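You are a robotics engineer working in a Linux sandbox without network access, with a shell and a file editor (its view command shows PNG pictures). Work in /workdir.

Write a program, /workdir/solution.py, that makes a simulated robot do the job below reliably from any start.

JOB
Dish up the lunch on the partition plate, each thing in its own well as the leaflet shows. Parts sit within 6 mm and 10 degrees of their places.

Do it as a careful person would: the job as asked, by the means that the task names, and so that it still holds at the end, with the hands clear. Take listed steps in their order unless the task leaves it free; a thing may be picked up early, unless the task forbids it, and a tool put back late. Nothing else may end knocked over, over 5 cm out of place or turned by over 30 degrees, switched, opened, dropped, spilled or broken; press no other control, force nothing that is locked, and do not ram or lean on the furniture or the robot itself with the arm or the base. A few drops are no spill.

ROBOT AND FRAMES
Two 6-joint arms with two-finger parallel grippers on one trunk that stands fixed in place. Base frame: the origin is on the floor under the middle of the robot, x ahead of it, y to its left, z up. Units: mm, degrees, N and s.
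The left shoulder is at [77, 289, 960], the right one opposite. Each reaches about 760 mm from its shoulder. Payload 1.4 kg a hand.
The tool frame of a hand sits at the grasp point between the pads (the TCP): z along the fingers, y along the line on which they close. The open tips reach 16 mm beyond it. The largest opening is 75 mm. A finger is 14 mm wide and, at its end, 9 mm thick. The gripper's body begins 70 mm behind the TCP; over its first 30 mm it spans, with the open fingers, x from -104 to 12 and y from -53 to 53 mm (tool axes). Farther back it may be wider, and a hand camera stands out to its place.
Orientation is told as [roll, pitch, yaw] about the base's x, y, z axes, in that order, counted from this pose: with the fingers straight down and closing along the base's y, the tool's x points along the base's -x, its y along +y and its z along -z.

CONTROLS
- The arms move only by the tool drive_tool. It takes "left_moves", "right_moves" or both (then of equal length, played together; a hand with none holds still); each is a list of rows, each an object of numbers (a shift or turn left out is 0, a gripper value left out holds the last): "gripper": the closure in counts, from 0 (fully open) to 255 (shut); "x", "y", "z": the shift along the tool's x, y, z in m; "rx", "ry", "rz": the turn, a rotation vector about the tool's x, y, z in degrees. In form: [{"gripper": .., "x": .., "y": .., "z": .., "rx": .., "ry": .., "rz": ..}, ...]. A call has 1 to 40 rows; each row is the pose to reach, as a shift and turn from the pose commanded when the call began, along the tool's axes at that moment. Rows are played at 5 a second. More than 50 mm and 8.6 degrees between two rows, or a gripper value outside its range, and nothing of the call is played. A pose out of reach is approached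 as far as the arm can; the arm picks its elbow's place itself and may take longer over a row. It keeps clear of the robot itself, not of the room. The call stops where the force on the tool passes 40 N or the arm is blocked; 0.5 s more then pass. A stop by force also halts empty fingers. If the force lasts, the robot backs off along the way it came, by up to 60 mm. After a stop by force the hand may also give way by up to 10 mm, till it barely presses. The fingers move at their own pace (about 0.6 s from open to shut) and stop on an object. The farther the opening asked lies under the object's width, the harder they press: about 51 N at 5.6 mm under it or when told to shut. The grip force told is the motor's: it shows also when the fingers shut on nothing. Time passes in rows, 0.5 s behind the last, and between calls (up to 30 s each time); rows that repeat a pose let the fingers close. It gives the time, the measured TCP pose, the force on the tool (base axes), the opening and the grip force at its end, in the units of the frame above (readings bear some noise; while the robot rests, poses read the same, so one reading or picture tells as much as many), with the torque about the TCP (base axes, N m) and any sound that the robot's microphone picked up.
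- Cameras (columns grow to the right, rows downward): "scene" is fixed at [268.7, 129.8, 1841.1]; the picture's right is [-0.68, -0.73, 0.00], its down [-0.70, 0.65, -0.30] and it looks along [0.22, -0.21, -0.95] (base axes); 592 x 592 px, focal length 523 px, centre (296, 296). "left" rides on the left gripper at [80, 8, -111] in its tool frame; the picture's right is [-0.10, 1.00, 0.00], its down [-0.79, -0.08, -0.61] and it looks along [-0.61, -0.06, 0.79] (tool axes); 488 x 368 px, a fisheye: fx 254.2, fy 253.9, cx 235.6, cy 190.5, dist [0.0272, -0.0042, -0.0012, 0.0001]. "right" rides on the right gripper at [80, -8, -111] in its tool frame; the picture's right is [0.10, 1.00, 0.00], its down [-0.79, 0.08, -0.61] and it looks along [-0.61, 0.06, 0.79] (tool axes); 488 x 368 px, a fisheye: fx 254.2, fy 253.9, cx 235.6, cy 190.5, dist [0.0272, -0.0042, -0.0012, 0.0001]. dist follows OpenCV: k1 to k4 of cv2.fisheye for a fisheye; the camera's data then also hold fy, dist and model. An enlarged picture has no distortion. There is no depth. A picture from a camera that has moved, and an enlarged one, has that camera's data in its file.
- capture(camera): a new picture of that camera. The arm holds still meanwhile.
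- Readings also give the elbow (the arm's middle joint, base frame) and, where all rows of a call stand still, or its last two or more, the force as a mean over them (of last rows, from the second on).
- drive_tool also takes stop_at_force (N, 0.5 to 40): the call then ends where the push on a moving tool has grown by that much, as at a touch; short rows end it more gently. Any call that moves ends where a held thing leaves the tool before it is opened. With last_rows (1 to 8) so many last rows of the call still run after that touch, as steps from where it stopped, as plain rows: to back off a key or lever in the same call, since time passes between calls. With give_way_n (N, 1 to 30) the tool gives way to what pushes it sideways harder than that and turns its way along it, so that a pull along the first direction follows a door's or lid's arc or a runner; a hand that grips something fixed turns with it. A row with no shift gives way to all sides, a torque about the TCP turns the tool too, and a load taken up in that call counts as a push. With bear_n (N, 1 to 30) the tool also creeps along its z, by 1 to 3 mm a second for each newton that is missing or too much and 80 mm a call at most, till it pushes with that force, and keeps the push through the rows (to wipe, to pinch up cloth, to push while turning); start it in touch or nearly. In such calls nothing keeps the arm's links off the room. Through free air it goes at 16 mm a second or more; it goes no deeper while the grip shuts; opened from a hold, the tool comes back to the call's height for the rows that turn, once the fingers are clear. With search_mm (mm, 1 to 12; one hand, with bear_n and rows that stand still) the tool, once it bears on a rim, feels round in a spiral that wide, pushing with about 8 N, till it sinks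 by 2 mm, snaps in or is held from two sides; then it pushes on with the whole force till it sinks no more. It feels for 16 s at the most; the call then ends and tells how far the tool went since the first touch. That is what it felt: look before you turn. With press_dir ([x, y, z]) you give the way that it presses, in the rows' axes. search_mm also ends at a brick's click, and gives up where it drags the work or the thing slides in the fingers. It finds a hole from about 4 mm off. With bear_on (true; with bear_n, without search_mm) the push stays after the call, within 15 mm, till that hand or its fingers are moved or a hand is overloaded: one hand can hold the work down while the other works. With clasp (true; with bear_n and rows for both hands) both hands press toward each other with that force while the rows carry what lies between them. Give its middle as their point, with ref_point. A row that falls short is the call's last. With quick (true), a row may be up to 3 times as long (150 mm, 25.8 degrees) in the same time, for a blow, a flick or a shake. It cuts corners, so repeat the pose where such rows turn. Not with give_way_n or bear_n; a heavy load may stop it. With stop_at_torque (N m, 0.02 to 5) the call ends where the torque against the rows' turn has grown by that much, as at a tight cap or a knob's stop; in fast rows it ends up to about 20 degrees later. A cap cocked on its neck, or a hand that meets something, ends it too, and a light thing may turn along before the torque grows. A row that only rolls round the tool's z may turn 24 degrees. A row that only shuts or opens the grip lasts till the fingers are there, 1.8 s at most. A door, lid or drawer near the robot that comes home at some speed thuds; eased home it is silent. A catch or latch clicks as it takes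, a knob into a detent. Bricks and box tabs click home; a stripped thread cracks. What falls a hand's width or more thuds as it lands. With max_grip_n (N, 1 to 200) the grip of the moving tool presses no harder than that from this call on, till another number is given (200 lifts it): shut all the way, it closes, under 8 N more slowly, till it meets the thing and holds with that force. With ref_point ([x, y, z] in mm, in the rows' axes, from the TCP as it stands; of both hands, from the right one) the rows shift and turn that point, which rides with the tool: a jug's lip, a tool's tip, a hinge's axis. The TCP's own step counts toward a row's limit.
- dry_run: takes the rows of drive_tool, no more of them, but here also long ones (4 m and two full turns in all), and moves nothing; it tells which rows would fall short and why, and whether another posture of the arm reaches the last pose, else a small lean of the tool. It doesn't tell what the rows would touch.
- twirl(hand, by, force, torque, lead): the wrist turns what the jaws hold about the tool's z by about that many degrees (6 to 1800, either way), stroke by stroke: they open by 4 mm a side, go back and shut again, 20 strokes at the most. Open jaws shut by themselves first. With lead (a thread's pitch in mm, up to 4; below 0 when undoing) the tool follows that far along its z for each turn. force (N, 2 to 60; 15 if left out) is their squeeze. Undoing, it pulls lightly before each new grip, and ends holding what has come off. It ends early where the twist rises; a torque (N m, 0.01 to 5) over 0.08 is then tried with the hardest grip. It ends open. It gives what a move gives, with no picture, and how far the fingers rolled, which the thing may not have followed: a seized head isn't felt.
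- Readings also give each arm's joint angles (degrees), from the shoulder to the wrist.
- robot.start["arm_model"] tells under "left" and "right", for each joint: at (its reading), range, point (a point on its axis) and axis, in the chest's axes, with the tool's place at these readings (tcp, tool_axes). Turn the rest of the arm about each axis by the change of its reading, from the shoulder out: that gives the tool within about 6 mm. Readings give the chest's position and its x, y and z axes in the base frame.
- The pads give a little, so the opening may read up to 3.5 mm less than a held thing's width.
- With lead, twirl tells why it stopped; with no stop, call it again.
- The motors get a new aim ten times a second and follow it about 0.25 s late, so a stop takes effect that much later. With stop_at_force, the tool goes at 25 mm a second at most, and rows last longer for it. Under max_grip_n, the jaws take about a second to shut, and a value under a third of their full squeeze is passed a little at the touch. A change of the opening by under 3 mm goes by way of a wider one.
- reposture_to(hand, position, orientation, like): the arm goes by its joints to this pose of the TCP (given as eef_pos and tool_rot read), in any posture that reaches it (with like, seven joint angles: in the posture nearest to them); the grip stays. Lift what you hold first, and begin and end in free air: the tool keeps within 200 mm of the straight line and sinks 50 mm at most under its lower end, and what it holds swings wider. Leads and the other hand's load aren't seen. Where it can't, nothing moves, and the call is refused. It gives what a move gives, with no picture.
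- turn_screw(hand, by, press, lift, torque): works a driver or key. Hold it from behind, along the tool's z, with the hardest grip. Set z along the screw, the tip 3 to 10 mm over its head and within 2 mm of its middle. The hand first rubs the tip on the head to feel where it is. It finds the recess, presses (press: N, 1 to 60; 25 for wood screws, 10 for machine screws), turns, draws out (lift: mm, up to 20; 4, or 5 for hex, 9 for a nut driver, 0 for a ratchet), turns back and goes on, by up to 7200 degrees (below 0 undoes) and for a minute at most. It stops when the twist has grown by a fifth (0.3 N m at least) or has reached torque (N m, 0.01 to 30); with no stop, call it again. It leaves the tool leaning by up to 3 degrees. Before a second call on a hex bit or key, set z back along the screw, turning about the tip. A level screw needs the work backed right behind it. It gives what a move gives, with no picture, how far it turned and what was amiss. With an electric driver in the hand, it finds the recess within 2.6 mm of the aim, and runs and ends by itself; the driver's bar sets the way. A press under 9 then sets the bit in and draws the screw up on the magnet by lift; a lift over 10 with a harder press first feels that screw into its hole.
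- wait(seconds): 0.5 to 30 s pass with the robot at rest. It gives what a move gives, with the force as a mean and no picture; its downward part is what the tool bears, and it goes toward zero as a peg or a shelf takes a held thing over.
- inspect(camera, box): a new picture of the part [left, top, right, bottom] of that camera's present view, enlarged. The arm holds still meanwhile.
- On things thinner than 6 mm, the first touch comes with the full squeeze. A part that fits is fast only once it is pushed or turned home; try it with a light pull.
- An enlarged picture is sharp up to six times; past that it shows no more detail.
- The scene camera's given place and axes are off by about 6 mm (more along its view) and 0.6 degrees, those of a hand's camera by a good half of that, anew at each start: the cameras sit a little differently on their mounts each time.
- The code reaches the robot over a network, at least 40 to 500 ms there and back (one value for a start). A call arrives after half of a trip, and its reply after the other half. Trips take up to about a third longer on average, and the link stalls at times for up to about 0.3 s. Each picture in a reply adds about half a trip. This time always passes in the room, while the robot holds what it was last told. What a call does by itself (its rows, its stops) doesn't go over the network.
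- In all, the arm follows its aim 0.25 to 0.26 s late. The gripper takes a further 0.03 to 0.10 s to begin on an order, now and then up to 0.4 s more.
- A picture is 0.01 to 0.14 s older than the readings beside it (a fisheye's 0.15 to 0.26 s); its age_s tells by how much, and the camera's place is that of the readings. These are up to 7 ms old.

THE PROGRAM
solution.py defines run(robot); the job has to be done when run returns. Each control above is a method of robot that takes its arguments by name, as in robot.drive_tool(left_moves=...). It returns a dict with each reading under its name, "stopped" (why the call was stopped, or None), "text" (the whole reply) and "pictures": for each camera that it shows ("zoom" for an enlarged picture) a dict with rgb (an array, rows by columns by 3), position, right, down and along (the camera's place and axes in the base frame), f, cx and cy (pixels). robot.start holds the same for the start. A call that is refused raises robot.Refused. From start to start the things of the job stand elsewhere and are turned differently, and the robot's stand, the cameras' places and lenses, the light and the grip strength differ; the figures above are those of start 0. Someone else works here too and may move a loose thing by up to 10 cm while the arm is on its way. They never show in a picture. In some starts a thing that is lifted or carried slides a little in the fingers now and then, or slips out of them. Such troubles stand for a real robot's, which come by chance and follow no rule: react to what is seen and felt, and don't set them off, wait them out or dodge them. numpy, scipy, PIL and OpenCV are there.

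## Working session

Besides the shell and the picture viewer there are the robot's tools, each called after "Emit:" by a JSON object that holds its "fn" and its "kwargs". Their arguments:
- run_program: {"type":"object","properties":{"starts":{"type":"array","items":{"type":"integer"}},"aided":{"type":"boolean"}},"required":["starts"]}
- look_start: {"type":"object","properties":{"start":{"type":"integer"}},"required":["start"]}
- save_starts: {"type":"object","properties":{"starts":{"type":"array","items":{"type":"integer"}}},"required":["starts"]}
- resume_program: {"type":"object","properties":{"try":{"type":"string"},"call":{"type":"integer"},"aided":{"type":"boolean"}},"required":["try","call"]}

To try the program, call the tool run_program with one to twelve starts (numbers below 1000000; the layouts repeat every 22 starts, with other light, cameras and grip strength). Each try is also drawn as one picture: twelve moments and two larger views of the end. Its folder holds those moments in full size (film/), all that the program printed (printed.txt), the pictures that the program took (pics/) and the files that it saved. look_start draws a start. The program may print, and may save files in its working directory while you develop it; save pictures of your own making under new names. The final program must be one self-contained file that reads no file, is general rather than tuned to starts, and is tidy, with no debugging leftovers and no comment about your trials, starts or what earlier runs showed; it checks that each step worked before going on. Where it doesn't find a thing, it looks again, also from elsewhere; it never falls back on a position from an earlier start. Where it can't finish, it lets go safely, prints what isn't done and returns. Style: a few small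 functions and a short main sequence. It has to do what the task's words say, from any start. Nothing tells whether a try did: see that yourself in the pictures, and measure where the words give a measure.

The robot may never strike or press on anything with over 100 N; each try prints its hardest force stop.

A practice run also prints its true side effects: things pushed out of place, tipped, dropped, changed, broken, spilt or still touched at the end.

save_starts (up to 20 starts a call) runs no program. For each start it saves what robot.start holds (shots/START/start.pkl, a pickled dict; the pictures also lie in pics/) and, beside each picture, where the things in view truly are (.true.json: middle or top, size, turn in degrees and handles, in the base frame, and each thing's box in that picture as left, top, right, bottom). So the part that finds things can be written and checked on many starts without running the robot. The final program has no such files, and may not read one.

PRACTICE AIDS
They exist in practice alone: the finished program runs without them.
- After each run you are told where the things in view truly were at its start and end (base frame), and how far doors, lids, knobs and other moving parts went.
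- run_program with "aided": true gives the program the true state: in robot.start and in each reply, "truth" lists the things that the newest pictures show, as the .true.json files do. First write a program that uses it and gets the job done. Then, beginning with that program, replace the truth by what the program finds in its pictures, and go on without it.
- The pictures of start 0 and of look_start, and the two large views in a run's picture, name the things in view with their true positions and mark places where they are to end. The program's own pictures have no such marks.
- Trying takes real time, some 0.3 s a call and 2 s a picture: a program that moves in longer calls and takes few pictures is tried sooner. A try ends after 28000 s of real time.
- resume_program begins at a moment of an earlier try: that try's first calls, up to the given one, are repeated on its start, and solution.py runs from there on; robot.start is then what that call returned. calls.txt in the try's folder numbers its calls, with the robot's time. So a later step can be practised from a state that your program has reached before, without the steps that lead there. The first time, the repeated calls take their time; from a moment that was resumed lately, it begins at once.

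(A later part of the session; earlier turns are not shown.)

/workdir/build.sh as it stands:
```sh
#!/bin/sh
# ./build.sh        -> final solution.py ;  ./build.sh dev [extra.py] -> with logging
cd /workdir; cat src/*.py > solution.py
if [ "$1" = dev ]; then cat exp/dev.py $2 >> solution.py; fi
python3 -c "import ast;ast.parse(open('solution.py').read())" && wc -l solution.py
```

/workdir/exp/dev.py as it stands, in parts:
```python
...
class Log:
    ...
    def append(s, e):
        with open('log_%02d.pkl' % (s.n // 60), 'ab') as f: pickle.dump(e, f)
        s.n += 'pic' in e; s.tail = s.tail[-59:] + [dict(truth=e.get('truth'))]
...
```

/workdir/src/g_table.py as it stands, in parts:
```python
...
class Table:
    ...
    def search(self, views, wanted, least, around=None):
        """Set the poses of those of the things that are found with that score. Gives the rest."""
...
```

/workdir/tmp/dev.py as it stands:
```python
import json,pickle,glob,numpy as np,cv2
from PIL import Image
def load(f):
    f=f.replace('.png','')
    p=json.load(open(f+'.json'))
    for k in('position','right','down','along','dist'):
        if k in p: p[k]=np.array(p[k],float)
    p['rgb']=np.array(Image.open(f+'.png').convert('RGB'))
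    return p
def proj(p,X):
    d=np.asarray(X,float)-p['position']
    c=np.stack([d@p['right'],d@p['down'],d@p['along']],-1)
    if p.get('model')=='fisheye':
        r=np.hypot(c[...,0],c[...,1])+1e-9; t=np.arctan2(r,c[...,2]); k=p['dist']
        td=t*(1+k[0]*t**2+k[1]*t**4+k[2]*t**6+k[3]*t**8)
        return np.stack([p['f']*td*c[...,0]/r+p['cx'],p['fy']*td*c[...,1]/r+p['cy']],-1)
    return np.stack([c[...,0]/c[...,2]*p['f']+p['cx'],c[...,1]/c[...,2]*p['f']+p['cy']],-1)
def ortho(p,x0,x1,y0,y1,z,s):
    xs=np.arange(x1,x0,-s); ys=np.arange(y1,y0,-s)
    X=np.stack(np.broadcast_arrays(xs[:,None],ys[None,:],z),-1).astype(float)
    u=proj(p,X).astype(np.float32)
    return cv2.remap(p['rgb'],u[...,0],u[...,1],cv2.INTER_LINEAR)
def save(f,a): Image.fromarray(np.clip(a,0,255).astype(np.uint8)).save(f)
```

```bash
cd /workdir; for s in 53 57 58 59 60 61; do echo "== $s"; grep -v '^$' runs/025_start$s/printed.txt | grep -E '!!|BAD|^[a-z].*: |EARLY|not seen|Trace|Error|Not done|Stopped|refit failed|sweep|inspected|HOLD' | cut -c1-150 | head -24; grep FINAL runs/025_start$s/printed.txt | python3 -c "
import sys,re,math
e=[(math.hypot(*map(float,re.search(r'\[(.*)\]',l).group(1).split()[:2])),l.split('[')[0]) for l in sys.stdin]; print(len(e),'max %.1f %s'%max(e))"; done
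```

```text
== 53
[69 151s] sweep
[73 192s] EARLY vadai
[101 250s] EARLY sesame ball
[700 1564s] inspected ['tumbler']
15 max 2.5 FINAL jaggery cake 
== 57
[69 181s] sweep
[69 181s] EARLY cashew cup
[95 286s] EARLY sesame ball
[742 1935s] inspected []
15 max 2.7 FINAL cashew cup 
== 58
[68 184s] sweep
[73 233s] EARLY jaggery cake
[100 306s] EARLY spoon
[215 608s]   HOLD? 0.00 55.5 [14.4  0.6 10.9] 1.05 [493.4 236.1 791.7] t1 err [-1.1  2.1  1.1] t1
[218 620s]   HOLD? 0.00 55.5 [14.4  0.6 10.9] 1.05 [586.6 -27.8 822.3] t1 err [ 0.3  3.3 -0. ] t1
[220 623s]   HOLD? 0.00 55.5 [14.4  0.6 10.9] 1.05 [589.3 -27.  787.7] t1 err [ 0.1  1.2 -1. ] t0
[412 1149s]   HOLD? 0.00 55.7 [10.4 -1.  11.7] 0.89 [ 585.6 -468.8  780.3] t22 err [0.5 0.5 1.1] t22
[415 1166s]   HOLD? 0.00 55.7 [10.4 -1.  11.7] 0.89 [ 389.3 -129.5  824.2] t1 err [ 0.6 -0.1  1.3] t0
[417 1169s]   HOLD? 0.00 55.7 [10.4 -1.  11.7] 0.89 [ 391.9 -124.1  792.9] t1 err [ 1.5 -2.1  0.5] t1
[762 2065s] inspected ['tumbler']
15 max 2.6 FINAL spice powder cup 
== 59
[68 164s] sweep
[73 208s] EARLY vadai
[99 263s] EARLY sesame ball
curd cup: stopped in row 12 (right hand): the held thing left the tool; the commanded pose is now the measured one
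jaggery cake: stopped in row 4 (right hand): the held thing left the tool; the commanded pose is now the measured one
[723 1711s] inspected ['sesame ball']
15 max 3.0 FINAL jaggery cake 
== 60
[71 168s] sweep
[71 168s] EARLY vadai
[99 267s] EARLY sesame ball
[196 491s]   HOLD? 0.00 56.0 [13.   0.1 10.8] 0.90 [264.6 239.6 791.7] t21 err [-5.   4.1  5. ] t23
[199 504s]   HOLD? 0.00 56.0 [13.   0.1 10.8] 0.90 [539.5  41.4 822.7] t1 err [0.2 2.1 0.7] t2
[201 507s]   HOLD? 0.00 56.0 [13.   0.1 10.8] 0.90 [539.   40.6 786.6] t0 err [0.4 4.1 1.2] t2
[658 1613s] inspected []
15 max 2.7 FINAL jaggery cake 
== 61
[69 157s] sweep
[103 246s] sweep
[107 256s] EARLY jaggery cake
[133 318s] EARLY spoon
[150 365s]   HOLD? 0.51 10.7 [14.3  0.4  0. ] 1.17 [376.3 -29.3 823.3] t0 err [ 0.5 -0.7  0.7] t1
[152 368s]   HOLD? 0.49 10.7 [14.3  0.4  0. ] 1.17 [375.7 -25.2 787.9] t0 err [ 1.3 -2.1  1.9] t1
[228 538s]   HOLD? 0.00 55.2 [12.4  0.6 11.2] 0.71 [308.8 236.9 790.1] t19 err [-4.   8.   3.9] t20
[231 551s]   HOLD? 0.00 55.2 [12.4  0.6 11.2] 0.71 [586.6  41.9 821.5] t0 err [3.7 3.6 0.3] t1
[233 554s]   HOLD? 0.00 55.2 [12.4  0.6 11.2] 0.71 [587.1  41.4 789.5] t1 err [3.6 5.9 0.4] t1
[258 608s]   HOLD? 0.00 55.9 [13.4  0.1 10.7] 1.06 [527.7 217.9 788.7] t1 err [ 0.4  3.5 -2.2] t1
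[261 618s]   HOLD? 0.00 55.9 [13.4  0.1 10.7] 1.06 [585.5 -28.7 823.3] t1 err [-0.3  3.1 -0.5] t1
[264 621s]   HOLD? 0.00 55.9 [13.4  0.1 10.7] 1.06 [589.2 -30.3 786.6] t0 err [-0.7  1.7 -0.4] t1
[807 1843s] inspected ['tumbler', 'vadai', 'jaggery cake']
15 max 2.7 FINAL jaggery cake 
```

```bash
cd /workdir; export OMP_NUM_THREADS=1; ./build.sh; python3 tmp/lint.py; ls runs/022_start21/film | head -20; rm -rf runs/00[2-7]_* runs/024_start*/pics runs/025_start*/pics; cp solution.py tmp/final_v6.py
```

```text
1609 solution.py
long serve 31
[]
00_0s.png
01_41s.png
02_86s.png
03_135s.png
04_222s.png
05_321s.png
06_460s.png
07_652s.png
08_910s.png
09_1075s.png
10_1261s.png
11_1463s.png
```

Emit:
{"fn": "run_program", "kwargs": {"starts": [100,101,102,103,104,105]}}

```text
start 100: the program ran to its end; ended at 1258 s after 552 calls; force stops 0; side effects: none; picture: runs/026_start100/film.png
truly, at the start (base frame, mm): partition plate middle [390.0, 20.0, 757.0], turned -90.0 degrees; dal cup middle [370.0, 367.0, 769.0], turned -24.0 degrees; rasam cup middle [239.0, 297.0, 769.0], turned -118.0 degrees; greens cup middle [416.0, 251.0, 769.0], turned -55.0 degrees; curd cup middle [273.0, 414.0, 769.0], turned 17.0 degrees; small tumbler middle [630.0, 209.0, 777.0], turned 106.0 degrees; rice bowl middle [510.0, 375.0, 771.0], turned -90.0 degrees; spice powder cup middle [485.0, -230.0, 763.0], turned -90.0 degrees; cashew cup middle [514.0, -416.0, 761.0], turned 100.0 degrees; vadai middle [225.0, -233.0, 756.0], turned 100.0 degrees; jaggery cake middle [290.0, -360.0, 758.0], turned -90.0 degrees; sesame ball middle [471.0, -336.0, 766.0], turned 54.0 degrees; vadai middle [404.0, -297.0, 759.0], turned -6.0 degrees; jaggery cake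 middle [390.0, -225.0, 758.0], turned -90.0 degrees; sesame ball middle [368.0, -433.0, 756.0], turned 120.0 degrees; blue-handled spoon middle [564.0, -232.0, 757.0], turned -98.0 degrees
truly, at the end (base frame, mm): partition plate middle [389.0, 26.0, 757.0], turned -90.0 degrees; dal cup middle [487.0, 171.0, 773.0], turned -115.0 degrees; rasam cup middle [489.0, 99.0, 773.0], turned -68.0 degrees; greens cup middle [489.0, 26.0, 773.0], turned -45.0 degrees; curd cup middle [487.0, -46.0, 773.0], turned -124.0 degrees; small tumbler middle [489.0, -116.0, 791.0], turned 77.0 degrees; rice bowl middle [378.0, 27.0, 775.0], turned -73.0 degrees; spice powder cup middle [414.0, -108.0, 767.0], turned 90.0 degrees; cashew cup middle [338.0, -109.0, 767.0], turned 149.0 degrees; vadai middle [414.0, 161.0, 782.0], turned 91.0 degrees; jaggery cake middle [341.0, 165.0, 778.0], turned 40.0 degrees; sesame ball middle [276.0, -109.0, 770.0], turned 5.0 degrees; vadai middle [415.0, 159.0, 763.0], turned 72.0 degrees; jaggery cake middle [340.0, 164.0, 762.0], turned -110.0 degrees; sesame ball middle [276.0, 163.0, 770.0], turned -100.0 degrees; blue-handled spoon middle [278.0, 25.0, 761.0], turned -90.0 degrees

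start 101: the program ran to its end; ended at 1220 s after 510 calls; force stops 0; side effects: none; picture: runs/026_start101/film.png
truly, at the start (base frame, mm): partition plate middle [390.0, -30.0, 757.0], turned -90.0 degrees; dal cup middle [622.0, 93.0, 759.0], turned 70.0 degrees; rasam cup middle [290.0, 230.0, 769.0], turned -90.0 degrees; greens cup middle [375.0, 349.0, 769.0], turned 35.0 degrees; curd cup middle [269.0, 321.0, 769.0], turned 13.0 degrees; small tumbler middle [408.0, 266.0, 787.0], turned -6.0 degrees; rice bowl middle [525.0, 341.0, 771.0], turned 81.0 degrees; spice powder cup middle [485.0, -280.0, 763.0], turned -90.0 degrees; cashew cup middle [544.0, -458.0, 763.0], turned 138.0 degrees; vadai middle [250.0, -261.0, 759.0], turned 130.0 degrees; jaggery cake middle [268.0, -434.0, 758.0], turned -89.0 degrees; sesame ball middle [449.0, -373.0, 766.0], turned 97.0 degrees; vadai middle [361.0, -441.0, 759.0], turned 83.0 degrees; jaggery cake middle [370.0, -269.0, 758.0], turned 68.0 degrees; sesame ball middle [460.0, -459.0, 766.0], turned -137.0 degrees; blue-handled spoon middle [555.0, -340.0, 757.0], turned -90.0 degrees
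truly, at the end (base frame, mm): partition plate middle [390.0, -30.0, 757.0], turned -90.0 degrees; dal cup middle [491.0, 115.0, 773.0], turned 141.0 degrees; rasam cup middle [490.0, 41.0, 773.0], turned -100.0 degrees; greens cup middle [490.0, -29.0, 773.0], turned -26.0 degrees; curd cup middle [489.0, -104.0, 773.0], turned -128.0 degrees; small tumbler middle [489.0, -174.0, 791.0], turned -88.0 degrees; rice bowl middle [378.0, -28.0, 775.0], turned 71.0 degrees; spice powder cup middle [415.0, -166.0, 767.0], turned -120.0 degrees; cashew cup middle [338.0, -165.0, 767.0], turned -171.0 degrees; vadai middle [414.0, 107.0, 763.0], turned 60.0 degrees; jaggery cake middle [338.0, 107.0, 778.0], turned 1.0 degrees; sesame ball middle [278.0, -165.0, 770.0], turned 98.0 degrees; vadai middle [414.0, 105.0, 782.0], turned 152.0 degrees; jaggery cake middle [339.0, 105.0, 762.0], turned -31.0 degrees; sesame ball middle [278.0, 105.0, 770.0], turned -87.0 degrees; blue-handled spoon middle [277.0, -31.0, 761.0], turned -90.0 degrees

start 102: the program ran to its end; ended at 1363 s after 596 calls; force stops 0; side effects: none; picture: runs/026_start102/film.png
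truly, at the start (base frame, mm): partition plate middle [491.0, -30.0, 757.0], turned -89.0 degrees; dal cup middle [476.0, 340.0, 769.0], turned -89.0 degrees; rasam cup middle [367.0, 223.0, 769.0], turned -27.0 degrees; greens cup middle [499.0, 235.0, 769.0], turned -124.0 degrees; curd cup middle [374.0, 363.0, 769.0], turned 150.0 degrees; small tumbler middle [717.0, 285.0, 777.0], turned 160.0 degrees; rice bowl middle [588.0, 345.0, 771.0], turned -89.0 degrees; spice powder cup middle [584.0, -368.0, 763.0], turned 175.0 degrees; cashew cup middle [590.0, -467.0, 760.0], turned -146.0 degrees; vadai middle [395.0, -267.0, 759.0], turned 83.0 degrees; jaggery cake middle [405.0, -472.0, 755.0], turned -22.0 degrees; sesame ball middle [489.0, -363.0, 766.0], turned 37.0 degrees; vadai middle [479.0, -438.0, 759.0], turned 90.0 degrees; jaggery cake middle [528.0, -254.0, 758.0], turned 93.0 degrees; sesame ball middle [358.0, -339.0, 766.0], turned 86.0 degrees; blue-handled spoon middle [661.0, -338.0, 757.0], turned -89.0 degrees
truly, at the end (base frame, mm): partition plate middle [492.0, -30.0, 757.0], turned -89.0 degrees; dal cup middle [589.0, 115.0, 773.0], turned -128.0 degrees; rasam cup middle [591.0, 42.0, 773.0], turned -137.0 degrees; greens cup middle [590.0, -29.0, 773.0], turned 177.0 degrees; curd cup middle [593.0, -101.0, 773.0], turned 21.0 degrees; small tumbler middle [594.0, -174.0, 791.0], turned 100.0 degrees; rice bowl middle [480.0, -31.0, 775.0], turned -115.0 degrees; spice powder cup middle [519.0, -166.0, 767.0], turned 174.0 degrees; cashew cup middle [444.0, -165.0, 767.0], turned -84.0 degrees; vadai middle [513.0, 105.0, 763.0], turned 43.0 degrees; jaggery cake middle [438.0, 102.0, 762.0], turned 78.0 degrees; sesame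 ball middle [377.0, 104.0, 770.0], turned -22.0 degrees; vadai middle [512.0, 105.0, 782.0], turned 62.0 degrees; jaggery cake middle [441.0, 104.0, 778.0], turned 169.0 degrees; sesame ball middle [382.0, -167.0, 770.0], turned 127.0 degrees; blue-handled spoon middle [381.0, -35.0, 761.0], turned -89.0 degrees

start 103: the program ran to its end; ended at 1468 s after 578 calls; force stops 0; side effects: none; picture: runs/026_start103/film.png
truly, at the start (base frame, mm): partition plate middle [390.0, 70.0, 757.0], turned -90.0 degrees; dal cup middle [399.0, 458.0, 769.0], turned -86.0 degrees; rasam cup middle [220.0, 331.0, 765.0], turned 96.0 degrees; greens cup middle [314.0, 347.0, 769.0], turned -46.0 degrees; curd cup middle [304.0, 471.0, 769.0], turned 161.0 degrees; small tumbler middle [490.0, 324.0, 787.0], turned -121.0 degrees; rice bowl middle [523.0, 445.0, 771.0], turned 171.0 degrees; spice powder cup middle [516.0, -372.0, 760.0], turned -166.0 degrees; cashew cup middle [484.0, -187.0, 763.0], turned 115.0 degrees; vadai middle [246.0, -161.0, 759.0], turned 6.0 degrees; jaggery cake middle [262.0, -353.0, 758.0], turned 85.0 degrees; sesame ball middle [316.0, -179.0, 766.0], turned -134.0 degrees; vadai middle [373.0, -331.0, 759.0], turned -163.0 degrees; jaggery cake middle [390.0, -175.0, 758.0], turned -90.0 degrees; sesame ball middle [242.0, -231.0, 766.0], turned -104.0 degrees; blue-handled spoon middle [518.0, -278.0, 757.0], turned -161.0 degrees
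truly, at the end (base frame, mm): partition plate middle [390.0, 70.0, 757.0], turned -90.0 degrees; dal cup middle [489.0, 215.0, 773.0], turned -106.0 degrees; rasam cup middle [491.0, 141.0, 773.0], turned -35.0 degrees; greens cup middle [491.0, 71.0, 773.0], turned -76.0 degrees; curd cup middle [489.0, -4.0, 773.0], turned 1.0 degrees; small tumbler middle [490.0, -75.0, 791.0], turned 71.0 degrees; rice bowl middle [379.0, 69.0, 775.0], turned 171.0 degrees; spice powder cup middle [415.0, -67.0, 767.0], turned -87.0 degrees; cashew cup middle [338.0, -64.0, 767.0], turned -54.0 degrees; vadai middle [412.0, 205.0, 782.0], turned 132.0 degrees; jaggery cake middle [341.0, 204.0, 778.0], turned -145.0 degrees; sesame ball middle [278.0, 206.0, 770.0], turned 45.0 degrees; vadai middle [416.0, 207.0, 763.0], turned 174.0 degrees; jaggery cake middle [341.0, 205.0, 762.0], turned -40.0 degrees; sesame ball middle [279.0, -66.0, 770.0], turned -64.0 degrees; blue-handled spoon middle [278.0, 70.0, 761.0], turned -90.0 degrees
tumbler: stopped in row 20 (left hand): the held thing left the tool; the commanded pose is now the measured one

start 104: the program ran to its end; ended at 1616 s after 580 calls; force stops 0; side effects: none; picture: runs/026_start104/film.png
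truly, at the start (base frame, mm): partition plate middle [440.0, -30.0, 757.0], turned -90.0 degrees; dal cup middle [448.0, 345.0, 769.0], turned -79.0 degrees; rasam cup middle [273.0, 243.0, 766.0], turned -115.0 degrees; greens cup middle [395.0, 269.0, 769.0], turned -5.0 degrees; curd cup middle [375.0, 378.0, 769.0], turned -90.0 degrees; small tumbler middle [668.0, 61.0, 777.0], turned -178.0 degrees; rice bowl middle [667.0, 230.0, 767.0], turned -66.0 degrees; spice powder cup middle [479.0, -270.0, 763.0], turned -80.0 degrees; cashew cup middle [520.0, -419.0, 763.0], turned 159.0 degrees; vadai middle [297.0, -320.0, 759.0], turned -168.0 degrees; jaggery cake middle [333.0, -452.0, 758.0], turned 76.0 degrees; sesame ball middle [269.0, -207.0, 756.0], turned -176.0 degrees; vadai middle [413.0, -404.0, 759.0], turned -85.0 degrees; jaggery cake middle [398.0, -262.0, 758.0], turned 113.0 degrees; sesame ball middle [421.0, -482.0, 756.0], turned -19.0 degrees; blue-handled spoon middle [605.0, -340.0, 757.0], turned -90.0 degrees
truly, at the end (base frame, mm): partition plate middle [440.0, -30.0, 757.0], turned -90.0 degrees; dal cup middle [539.0, 114.0, 773.0], turned -56.0 degrees; rasam cup middle [538.0, 42.0, 773.0], turned -167.0 degrees; greens cup middle [538.0, -29.0, 773.0], turned -130.0 degrees; curd cup middle [541.0, -102.0, 773.0], turned 131.0 degrees; small tumbler middle [541.0, -175.0, 791.0], turned -177.0 degrees; rice bowl middle [429.0, -31.0, 775.0], turned -63.0 degrees; spice powder cup middle [465.0, -165.0, 767.0], turned 91.0 degrees; cashew cup middle [389.0, -164.0, 767.0], turned 145.0 degrees; vadai middle [464.0, 108.0, 782.0], turned 147.0 degrees; jaggery cake middle [391.0, 106.0, 778.0], turned 166.0 degrees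; sesame ball middle [328.0, 104.0, 770.0], turned -36.0 degrees; vadai middle [465.0, 107.0, 763.0], turned 55.0 degrees; jaggery cake middle [393.0, 105.0, 762.0], turned -132.0 degrees; sesame ball middle [330.0, -165.0, 770.0], turned 12.0 degrees; blue-handled spoon middle [330.0, -30.0, 761.0], turned -91.0 degrees
dal cup: stopped in row 10 (left hand): the held thing left the tool; the commanded pose is now the measured one
dal cup: it is not where it was
curd cup: stopped in row 1 (left hand): the held thing left the tool; the commanded pose is now the measured one
vadai: stopped in row 4 (right hand): the held thing left the tool; the commanded pose is now the measured one

start 105: the program ran to its end; ended at 1468 s after 587 calls; force stops 0; side effects: none; picture: runs/026_start105/film.png
truly, at the start (base frame, mm): partition plate middle [490.0, -30.0, 757.0], turned -90.0 degrees; dal cup middle [459.0, 316.0, 769.0], turned -11.0 degrees; rasam cup middle [321.0, 238.0, 765.0], turned 140.0 degrees; greens cup middle [530.0, 214.0, 769.0], turned -66.0 degrees; curd cup middle [352.0, 366.0, 769.0], turned 111.0 degrees; small tumbler middle [739.0, 147.0, 777.0], turned 14.0 degrees; rice bowl middle [673.0, 296.0, 771.0], turned 114.0 degrees; spice powder cup middle [591.0, -293.0, 763.0], turned 102.0 degrees; cashew cup middle [578.0, -408.0, 763.0], turned 140.0 degrees; vadai middle [370.0, -289.0, 759.0], turned -144.0 degrees; jaggery cake middle [390.0, -410.0, 758.0], turned -90.0 degrees; sesame ball middle [520.0, -485.0, 756.0], turned -170.0 degrees; vadai middle [490.0, -410.0, 759.0], turned -90.0 degrees; jaggery cake middle [467.0, -315.0, 758.0], turned 37.0 degrees; sesame ball middle [314.0, -403.0, 756.0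], turned -129.0 degrees; blue-handled spoon middle [675.0, -283.0, 757.0], turned -85.0 degrees
truly, at the end (base frame, mm): partition plate middle [490.0, -30.0, 757.0], turned -90.0 degrees; dal cup middle [591.0, 114.0, 773.0], turned -121.0 degrees; rasam cup middle [588.0, 41.0, 773.0], turned 73.0 degrees; greens cup middle [589.0, -32.0, 773.0], turned -45.0 degrees; curd cup middle [590.0, -103.0, 773.0], turned -29.0 degrees; small tumbler middle [590.0, -176.0, 791.0], turned -6.0 degrees; rice bowl middle [479.0, -31.0, 775.0], turned 105.0 degrees; spice powder cup middle [515.0, -165.0, 767.0], turned 93.0 degrees; cashew cup middle [441.0, -164.0, 767.0], turned 140.0 degrees; vadai middle [517.0, 106.0, 782.0], turned -66.0 degrees; jaggery cake middle [440.0, 108.0, 778.0], turned -70.0 degrees; sesame ball middle [377.0, 104.0, 770.0], turned -80.0 degrees; vadai middle [514.0, 107.0, 763.0], turned 40.0 degrees; jaggery cake middle [441.0, 104.0, 762.0], turned 97.0 degrees; sesame ball middle [376.0, -165.0, 770.0], turned -40.0 degrees; blue-handled spoon middle [379.0, -28.0, 761.0], turned -91.0 degrees
cashew cup: it is not where it was
vadai: stopped in row 11 (right hand): the held thing left the tool; the commanded pose is now the measured one
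```

```bash
cd /workdir; cat > tmp/judge.py <<'EOF'
# line: start  plate x y yaw ; then x y z of dal rasam greens curd tumbler rice spice cashew vadai cake ball vadai cake ball spoon ; spoon yaw
import sys,numpy as np
W=dict(dal=[(99.3,144,773)],rasam=[(99.3,72,773)],greens=[(99.3,0,773)],curd=[(99.3,-72,773)],tumbler=[(99.3,-144,791)],rice=[(-12.5,0,775)],spice=[(25.4,-135,767)],cashew=[(-50.5,-135,767)],
 vadai=[(25.4,135,763),(25.4,135,782)],cake=[(-50.5,135,762),(-50.5,135,778)],ball=[(-112,135,770),(-112,-135,770)],spoon=[(-112,0,761)])
order='dal rasam greens curd tumbler rice spice cashew vadai cake ball vadai cake ball spoon'.split()
for l in sys.stdin:
    n=list(map(float,l.replace(',',' ').split()))
    if not n: continue
    s,px,py,yaw=n[:4]; P=np.array(n[4:49]).reshape(15,3); a=np.radians(yaw+90); R=np.array([[np.cos(a),-np.sin(a),0],[np.sin(a),np.cos(a),0],[0,0,1]])
    left={k:list(v) for k,v in W.items()}; E=[]
    for k,p in zip(order,P):
        q=(p-[px,py,0])@R; d=[np.linalg.norm(q-w) for w in left[k]]; i=int(np.argmin(d)); left[k].pop(i); E.append((d[i],k))
    print(int(s),'worst %.1f mm %s'%max(E),'| spoon turn %.0f'%((n[49]-yaw+180)%360-180))
EOF
python3 tmp/judge.py <<'EOF'
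100 389 26 -90 487 171 773 489 99 773 489 26 773 487 -46 773 489 -116 791 378 27 775 414 -108 767 338 -109 767 414 161 782 341 165 778 276 -109 770 415 159 763 340 164 762 276 163 770 278 25 761 -90
101 390 -30 -90 491 115 773 490 41 773 490 -29 773 489 -104 773 489 -174 791 378 -28 775 415 -166 767 338 -165 767 414 107 763 338 107 778 278 -165 770 414 105 782 339 105 762 278 105 770 277 -31 761 -90
102 492 -30 -89 589 115 773 591 42 773 590 -29 773 593 -101 773 594 -174 791 480 -31 775 519 -166 767 444 -165 767 513 105 763 438 102 762 377 104 770 512 105 782 441 104 778 382 -167 770 381 -35 761 -89
103 390 70 -90 489 215 773 491 141 773 491 71 773 489 -4 773 490 -75 791 379 69 775 415 -67 767 338 -64 767 412 205 782 341 204 778 278 206 770 416 207 763 341 205 762 279 -66 770 278 70 761 -90
104 440 -30 -90 539 114 773 538 42 773 538 -29 773 541 -102 773 541 -175 791 429 -31 775 465 -165 767 389 -164 767 464 108 782 391 106 778 328 104 770 465 107 763 393 105 762 330 -165 770 330 -30 761 -91
105 490 -30 -90 591 114 773 588 41 773 589 -32 773 590 -103 773 590 -176 791 479 -31 775 515 -165 767 441 -164 767 517 106 782 440 108 778 377 104 770 514 107 763 441 104 762 376 -165 770 379 -28 761 -91
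EOF
```

```text
100 worst 4.7 mm cake | spoon turn 0
101 worst 2.5 mm cake | spoon turn 0
102 worst 3.2 mm spoon | spoon turn 0
103 worst 3.4 mm vadai | spoon turn 0
104 worst 3.5 mm cake | spoon turn -1
105 worst 3.0 mm cake | spoon turn -1
```

View /workdir/runs/026_start104/film.png

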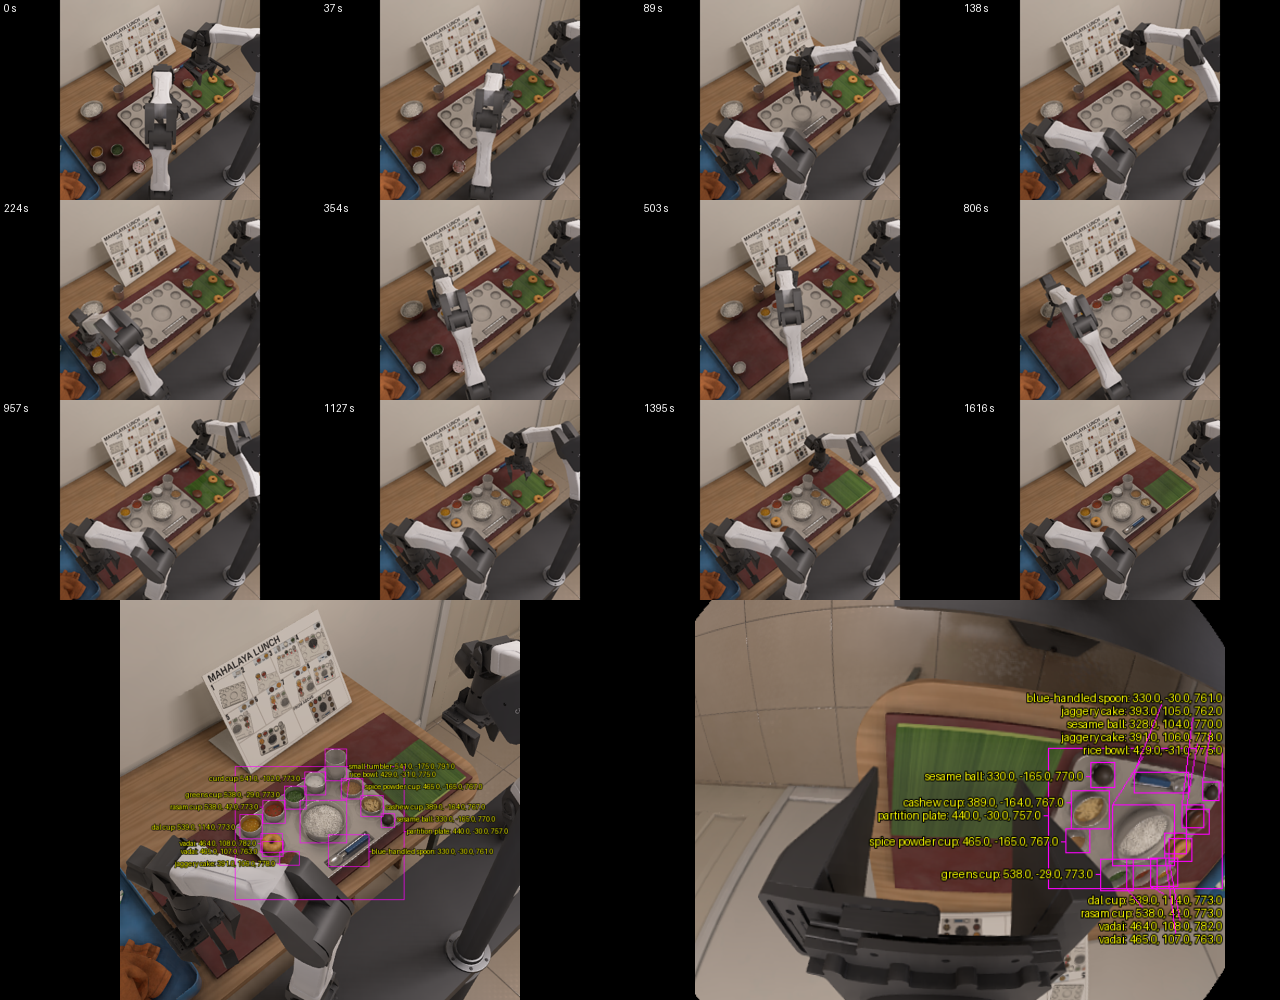

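```bash
cd /workdir && cmp solution.py tmp/final_v6.py && echo same && cat tmp/judge.py
```

```text
same
# line: start  plate x y yaw ; then x y z of dal rasam greens curd tumbler rice spice cashew vadai cake ball vadai cake ball spoon ; spoon yaw
import sys,numpy as np
W=dict(dal=[(99.3,144,773)],rasam=[(99.3,72,773)],greens=[(99.3,0,773)],curd=[(99.3,-72,773)],tumbler=[(99.3,-144,791)],rice=[(-12.5,0,775)],spice=[(25.4,-135,767)],cashew=[(-50.5,-135,767)],
 vadai=[(25.4,135,763),(25.4,135,782)],cake=[(-50.5,135,762),(-50.5,135,778)],ball=[(-112,135,770),(-112,-135,770)],spoon=[(-112,0,761)])
order='dal rasam greens curd tumbler rice spice cashew vadai cake ball vadai cake ball spoon'.split()
for l in sys.stdin:
    n=list(map(float,l.replace(',',' ').split()))
    if not n: continue
    s,px,py,yaw=n[:4]; P=np.array(n[4:49]).reshape(15,3); a=np.radians(yaw+90); R=np.array([[np.cos(a),-np.sin(a),0],[np.sin(a),np.cos(a),0],[0,0,1]])
    left={k:list(v) for k,v in W.items()}; E=[]
    for k,p in zip(order,P):
        q=(p-[px,py,0])@R; d=[np.linalg.norm(q-w) for w in left[k]]; i=int(np.argmin(d)); left[k].pop(i); E.append((d[i],k))
    print(int(s),'worst %.1f mm %s'%max(E),'| spoon turn %.0f'%((n[49]-yaw+180)%360-180))
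```

Emit:
{"fn": "run_program", "kwargs": {"starts": [106,107,108,109,110,111]}}

```text
start 106: the program ran to its end; ended at 1602 s after 614 calls; force stops 0; side effects: none; picture: runs/027_start106/film.png
truly, at the start (base frame, mm): partition plate middle [440.0, 120.0, 757.0], turned -90.0 degrees; dal cup middle [543.0, 363.0, 769.0], turned 51.0 degrees; rasam cup middle [384.0, 345.0, 769.0], turned -179.0 degrees; greens cup middle [660.0, 323.0, 759.0], turned 45.0 degrees; curd cup middle [422.0, 436.0, 769.0], turned 18.0 degrees; small tumbler middle [684.0, 212.0, 766.0], turned -92.0 degrees; rice bowl middle [560.0, 475.0, 771.0], turned -90.0 degrees; spice powder cup middle [516.0, -122.0, 763.0], turned 111.0 degrees; cashew cup middle [503.0, -229.0, 763.0], turned 92.0 degrees; vadai middle [332.0, -212.0, 759.0], turned -164.0 degrees; jaggery cake middle [301.0, -299.0, 758.0], turned -52.0 degrees; sesame ball middle [408.0, -236.0, 766.0], turned 144.0 degrees; vadai middle [539.0, -318.0, 757.0], turned 14.0 degrees; jaggery cake middle [440.0, -125.0, 758.0], turned -90.0 degrees; sesame ball middle [259.0, -102.0, 756.0], turned -29.0 degrees; blue-handled spoon middle [605.0, -190.0, 757.0], turned -90.0 degrees
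truly, at the end (base frame, mm): partition plate middle [440.0, 120.0, 757.0], turned -90.0 degrees; dal cup middle [539.0, 262.0, 773.0], turned 127.0 degrees; rasam cup middle [537.0, 191.0, 773.0], turned -129.0 degrees; greens cup middle [538.0, 119.0, 773.0], turned -35.0 degrees; curd cup middle [538.0, 48.0, 773.0], turned -61.0 degrees; small tumbler middle [538.0, -23.0, 791.0], turned -166.0 degrees; rice bowl middle [428.0, 121.0, 775.0], turned -65.0 degrees; spice powder cup middle [466.0, -15.0, 767.0], turned 110.0 degrees; cashew cup middle [389.0, -13.0, 767.0], turned -76.0 degrees; vadai middle [464.0, 254.0, 763.0], turned -126.0 degrees; jaggery cake middle [392.0, 255.0, 778.0], turned -11.0 degrees; sesame ball middle [329.0, 257.0, 770.0], turned 143.0 degrees; vadai middle [464.0, 255.0, 782.0], turned 85.0 degrees; jaggery cake middle [392.0, 254.0, 762.0], turned -30.0 degrees; sesame ball middle [329.0, -16.0, 770.0], turned -119.0 degrees; blue-handled spoon middle [328.0, 121.0, 761.0], turned -90.0 degrees
dal cup: stopped in row 35 (left hand): the held thing left the tool; the commanded pose is now the measured one

start 107: the program ran to its end; ended at 1918 s after 655 calls; force stops 0; side effects: none; picture: runs/027_start107/film.png
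truly, at the start (base frame, mm): partition plate middle [390.0, 20.0, 757.0], turned -90.0 degrees; dal cup middle [326.0, 425.0, 769.0], turned 177.0 degrees; rasam cup middle [290.0, 280.0, 769.0], turned -90.0 degrees; greens cup middle [393.0, 287.0, 769.0], turned 25.0 degrees; curd cup middle [221.0, 380.0, 765.0], turned 118.0 degrees; small tumbler middle [659.0, 220.0, 765.0], turned 102.0 degrees; rice bowl middle [508.0, 366.0, 771.0], turned 173.0 degrees; spice powder cup middle [485.0, -230.0, 763.0], turned -90.0 degrees; cashew cup middle [458.0, -303.0, 763.0], turned 93.0 degrees; vadai middle [246.0, -235.0, 759.0], turned -5.0 degrees; jaggery cake middle [496.0, -416.0, 756.0], turned -168.0 degrees; sesame ball middle [411.0, -437.0, 756.0], turned -95.0 degrees; vadai middle [258.0, -303.0, 759.0], turned -89.0 degrees; jaggery cake middle [390.0, -225.0, 758.0], turned -90.0 degrees; sesame ball middle [307.0, -210.0, 766.0], turned -94.0 degrees; blue-handled spoon middle [572.0, -373.0, 757.0], turned 95.0 degrees
truly, at the end (base frame, mm): partition plate middle [390.0, 20.0, 757.0], turned -90.0 degrees; dal cup middle [489.0, 163.0, 773.0], turned -174.0 degrees; rasam cup middle [489.0, 92.0, 773.0], turned 150.0 degrees; greens cup middle [489.0, 20.0, 773.0], turned -85.0 degrees; curd cup middle [489.0, -51.0, 773.0], turned 79.0 degrees; small tumbler middle [488.0, -124.0, 791.0], turned -155.0 degrees; rice bowl middle [378.0, 22.0, 775.0], turned -153.0 degrees; spice powder cup middle [416.0, -116.0, 767.0], turned 130.0 degrees; cashew cup middle [339.0, -115.0, 767.0], turned 114.0 degrees; vadai middle [414.0, 156.0, 763.0], turned 85.0 degrees; jaggery cake middle [343.0, 157.0, 778.0], turned 37.0 degrees; sesame ball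 middle [276.0, 156.0, 770.0], turned 135.0 degrees; vadai middle [415.0, 156.0, 782.0], turned 12.0 degrees; jaggery cake middle [342.0, 157.0, 762.0], turned -10.0 degrees; sesame ball middle [279.0, -115.0, 770.0], turned -15.0 degrees; blue-handled spoon middle [280.0, 18.0, 761.0], turned -91.0 degrees
curd cup: something is in the way
vadai: stopped in row 12 (right hand): the held thing left the tool; the commanded pose is now the measured one
vadai: it is not where it was

start 108: the program ran to its end; ended at 1595 s after 677 calls; force stops 0; side effects: none; picture: runs/027_start108/film.png
truly, at the start (base frame, mm): partition plate middle [390.0, 120.0, 757.0], turned -90.0 degrees; dal cup middle [366.0, 524.0, 769.0], turned -163.0 degrees; rasam cup middle [279.0, 402.0, 769.0], turned -54.0 degrees; greens cup middle [606.0, 284.0, 764.0], turned -59.0 degrees; curd cup middle [248.0, 516.0, 769.0], turned 53.0 degrees; small tumbler middle [650.0, 401.0, 766.0], turned -70.0 degrees; rice bowl middle [487.0, 471.0, 771.0], turned 5.0 degrees; spice powder cup middle [479.0, -171.0, 763.0], turned 53.0 degrees; cashew cup middle [494.0, -317.0, 761.0], turned -57.0 degrees; vadai middle [290.0, -125.0, 759.0], turned -90.0 degrees; jaggery cake middle [227.0, -244.0, 756.0], turned -51.0 degrees; sesame ball middle [564.0, -62.0, 766.0], turned 128.0 degrees; vadai middle [404.0, -326.0, 755.0], turned 75.0 degrees; jaggery cake middle [379.0, -112.0, 758.0], turned -135.0 degrees; sesame ball middle [219.0, -156.0, 756.0], turned -125.0 degrees; blue-handled spoon middle [555.0, -190.0, 757.0], turned -90.0 degrees
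truly, at the end (base frame, mm): partition plate middle [390.0, 120.0, 757.0], turned -90.0 degrees; dal cup middle [488.0, 264.0, 773.0], turned -133.0 degrees; rasam cup middle [490.0, 193.0, 773.0], turned 124.0 degrees; greens cup middle [490.0, 119.0, 773.0], turned 1.0 degrees; curd cup middle [489.0, 48.0, 773.0], turned -107.0 degrees; small tumbler middle [488.0, -22.0, 791.0], turned -41.0 degrees; rice bowl middle [378.0, 120.0, 775.0], turned 37.0 degrees; spice powder cup middle [416.0, -14.0, 767.0], turned -167.0 degrees; cashew cup middle [338.0, -15.0, 767.0], turned -179.0 degrees; vadai middle [416.0, 256.0, 763.0], turned -130.0 degrees; jaggery cake middle [340.0, 255.0, 778.0], turned 140.0 degrees; sesame ball middle [277.0, 253.0, 770.0], turned 117.0 degrees; vadai middle [415.0, 255.0, 782.0], turned -175.0 degrees; jaggery cake middle [342.0, 255.0, 762.0], turned -95.0 degrees; sesame ball middle [279.0, -15.0, 770.0], turned -158.0 degrees; blue-handled spoon middle [279.0, 118.0, 761.0], turned -90.0 degrees
jaggery cake: it is not where it was
sesame ball: it is not where it was

start 109: the program ran to its end; ended at 1536 s after 580 calls; force stops 0; side effects: none; picture: runs/027_start109/film.png
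truly, at the start (base frame, mm): partition plate middle [490.0, -80.0, 757.0], turned -90.0 degrees; dal cup middle [480.0, 290.0, 769.0], turned -90.0 degrees; rasam cup middle [381.0, 205.0, 769.0], turned 148.0 degrees; greens cup middle [538.0, 171.0, 769.0], turned -89.0 degrees; curd cup middle [353.0, 303.0, 769.0], turned -104.0 degrees; small tumbler middle [682.0, 0.0, 787.0], turned 111.0 degrees; rice bowl middle [673.0, 270.0, 771.0], turned -75.0 degrees; spice powder cup middle [587.0, -528.0, 758.0], turned -175.0 degrees; cashew cup middle [583.0, -409.0, 763.0], turned 130.0 degrees; vadai middle [570.0, -317.0, 759.0], turned -139.0 degrees; jaggery cake middle [344.0, -493.0, 758.0], turned 76.0 degrees; sesame ball middle [345.0, -423.0, 766.0], turned -125.0 degrees; vadai middle [488.0, -521.0, 756.0], turned 40.0 degrees; jaggery cake middle [490.0, -325.0, 758.0], turned -90.0 degrees; sesame ball middle [462.0, -393.0, 766.0], turned 139.0 degrees; blue-handled spoon middle [655.0, -390.0, 757.0], turned -90.0 degrees
truly, at the end (base frame, mm): partition plate middle [490.0, -80.0, 757.0], turned -90.0 degrees; dal cup middle [589.0, 64.0, 773.0], turned 170.0 degrees; rasam cup middle [588.0, -9.0, 773.0], turned 117.0 degrees; greens cup middle [589.0, -81.0, 773.0], turned -69.0 degrees; curd cup middle [591.0, -151.0, 773.0], turned -94.0 degrees; small tumbler middle [590.0, -225.0, 791.0], turned 51.0 degrees; rice bowl middle [477.0, -81.0, 775.0], turned -94.0 degrees; spice powder cup middle [514.0, -215.0, 767.0], turned -95.0 degrees; cashew cup middle [440.0, -214.0, 767.0], turned 141.0 degrees; vadai middle [512.0, 55.0, 782.0], turned -179.0 degrees; jaggery cake middle [441.0, 58.0, 778.0], turned 177.0 degrees; sesame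 ball middle [380.0, -214.0, 770.0], turned -64.0 degrees; vadai middle [511.0, 56.0, 763.0], turned 163.0 degrees; jaggery cake middle [440.0, 55.0, 762.0], turned -120.0 degrees; sesame ball middle [379.0, 55.0, 770.0], turned -71.0 degrees; blue-handled spoon middle [378.0, -79.0, 761.0], turned -90.0 degrees
rice bowl: stopped in row 7 (left hand): the held thing left the tool; the commanded pose is now the measured one

start 110: the program ran to its end; ended at 1806 s after 713 calls; force stops 0; side effects: none; picture: runs/027_start110/film.png
truly, at the start (base frame, mm): partition plate middle [543.0, -30.0, 757.0], turned -90.0 degrees; dal cup middle [540.0, 367.0, 769.0], turned 5.0 degrees; rasam cup middle [419.0, 220.0, 769.0], turned 176.0 degrees; greens cup middle [551.0, 239.0, 769.0], turned -99.0 degrees; curd cup middle [434.0, 361.0, 769.0], turned -113.0 degrees; small tumbler middle [784.0, 233.0, 766.0], turned -43.0 degrees; rice bowl middle [719.0, 346.0, 771.0], turned -173.0 degrees; spice powder cup middle [639.0, -279.0, 763.0], turned -90.0 degrees; cashew cup middle [641.0, -443.0, 763.0], turned 130.0 degrees; vadai middle [392.0, -297.0, 759.0], turned 2.0 degrees; jaggery cake middle [417.0, -409.0, 758.0], turned -114.0 degrees; sesame ball middle [425.0, -483.0, 756.0], turned -62.0 degrees; vadai middle [528.0, -444.0, 759.0], turned 88.0 degrees; jaggery cake middle [544.0, -275.0, 758.0], turned -90.0 degrees; sesame ball middle [481.0, -334.0, 766.0], turned -97.0 degrees; blue-handled spoon middle [586.0, -354.0, 757.0], turned 173.0 degrees
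truly, at the end (base frame, mm): partition plate middle [543.0, -30.0, 757.0], turned -90.0 degrees; dal cup middle [642.0, 114.0, 773.0], turned -105.0 degrees; rasam cup middle [642.0, 43.0, 773.0], turned 77.0 degrees; greens cup middle [642.0, -30.0, 773.0], turned -139.0 degrees; curd cup middle [642.0, -100.0, 773.0], turned -133.0 degrees; small tumbler middle [644.0, -172.0, 791.0], turned 28.0 degrees; rice bowl middle [529.0, -29.0, 775.0], turned 96.0 degrees; spice powder cup middle [570.0, -164.0, 767.0], turned -99.0 degrees; cashew cup middle [494.0, -166.0, 767.0], turned 119.0 degrees; vadai middle [567.0, 104.0, 763.0], turned 93.0 degrees; jaggery cake middle [494.0, 107.0, 778.0], turned -151.0 degrees; sesame ball middle [430.0, -164.0, 770.0], turned -131.0 degrees; vadai middle [567.0, 103.0, 782.0], turned 58.0 degrees; jaggery cake middle [492.0, 106.0, 762.0], turned -119.0 degrees; sesame ball middle [429.0, 102.0, 770.0], turned 173.0 degrees; blue-handled spoon middle [430.0, -34.0, 761.0], turned -90.0 degrees
jaggery cake: it is not where it was

start 111: the program ran to its end; ended at 1258 s after 534 calls; force stops 0; side effects: none; picture: runs/027_start111/film.png
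truly, at the start (base frame, mm): partition plate middle [395.0, 43.0, 757.0], turned 176.0 degrees; dal cup middle [352.0, 459.0, 769.0], turned -117.0 degrees; rasam cup middle [258.0, 352.0, 769.0], turned -125.0 degrees; greens cup middle [244.0, 259.0, 769.0], turned 47.0 degrees; curd cup middle [237.0, 450.0, 769.0], turned 175.0 degrees; small tumbler middle [567.0, 266.0, 787.0], turned -4.0 degrees; rice bowl middle [591.0, 380.0, 769.0], turned -10.0 degrees; spice powder cup middle [477.0, -185.0, 763.0], turned 19.0 degrees; cashew cup middle [483.0, -284.0, 763.0], turned -90.0 degrees; vadai middle [240.0, -177.0, 759.0], turned 2.0 degrees; jaggery cake middle [264.0, -335.0, 758.0], turned -117.0 degrees; sesame ball middle [345.0, -300.0, 766.0], turned -87.0 degrees; vadai middle [403.0, -321.0, 759.0], turned -87.0 degrees; jaggery cake middle [333.0, -163.0, 758.0], turned -78.0 degrees; sesame ball middle [274.0, -243.0, 766.0], turned 5.0 degrees; blue-handled spoon middle [553.0, -233.0, 757.0], turned -90.0 degrees
truly, at the end (base frame, mm): partition plate middle [395.0, 43.0, 757.0], turned 176.0 degrees; dal cup middle [531.0, -69.0, 773.0], turned 108.0 degrees; rasam cup middle [459.0, -61.0, 773.0], turned 110.0 degrees; greens cup middle [389.0, -56.0, 773.0], turned -147.0 degrees; curd cup middle [314.0, -50.0, 773.0], turned -159.0 degrees; small tumbler middle [243.0, -46.0, 791.0], turned -8.0 degrees; rice bowl middle [398.0, 54.0, 775.0], turned -56.0 degrees; spice powder cup middle [258.0, 30.0, 767.0], turned 114.0 degrees; cashew cup middle [266.0, 104.0, 767.0], turned -14.0 degrees; vadai middle [528.0, 7.0, 782.0], turned -31.0 degrees; jaggery cake middle [535.0, 84.0, 778.0], turned 19.0 degrees; sesame ball middle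 [539.0, 145.0, 770.0], turned -100.0 degrees; vadai middle [528.0, 7.0, 763.0], turned -2.0 degrees; jaggery cake middle [536.0, 82.0, 762.0], turned -53.0 degrees; sesame ball middle [270.0, 166.0, 770.0], turned 1.0 degrees; blue-handled spoon middle [405.0, 154.0, 761.0], turned 175.0 degrees
```

```bash
cd /workdir && python3 tmp/judge.py <<EOF
106 440 120 -90 539 262 773 537 191 773 538 119 773 538 48 773 538 -23 791 428 121 775 466 -15 767 389 -13 767 464 254 763 392 255 778 329 257 770 464 255 782 392 254 762 329 -16 770 328 121 761 -90
107 390 20 -90 489 163 773 489 92 773 489 20 773 489 -51 773 488 -124 791 378 22 775 416 -116 767 339 -115 767 414 156 763 343 157 778 276 156 770 415 156 782 342 157 762 279 -115 770 280 18 761 -91
108 390 120 -90 488 264 773 490 193 773 490 119 773 489 48 773 488 -22 791 378 120 775 416 -14 767 338 -15 767 416 256 763 340 255 778 277 253 770 415 255 782 342 255 762 279 -15 770 279 118 761 -90
109 490 -80 -90 589 64 773 588 -9 773 589 -81 773 591 -151 773 590 -225 791 477 -81 775 514 -215 767 440 -214 767 512 55 782 441 58 778 380 -214 770 511 56 763 440 55 762 379 55 770 378 -79 761 -90
110 543 -30 -90 642 114 773 642 43 773 642 -30 773 642 -100 773 644 -172 791 529 -29 775 570 -164 767 494 -166 767 567 104 763 494 107 778 430 -164 770 567 103 782 492 106 762 429 102 770 430 -34 761 -90
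111 395 43 176 531 -69 773 459 -61 773 389 -56 773 314 -50 773 243 -46 791 398 54 775 258 30 767 266 104 767 528 7 782 535 84 778 539 145 770 528 7 763 536 82 762 270 166 770 405 154 761 175
EOF
```

```text
106 worst 2.7 mm cake | spoon turn 0
107 worst 4.0 mm cake | spoon turn -1
108 worst 2.5 mm cake | spoon turn 0
109 worst 4.5 mm vadai | spoon turn 0
110 worst 4.1 mm spoon | spoon turn 0
111 worst 3.4 mm cake | spoon turn -1
```

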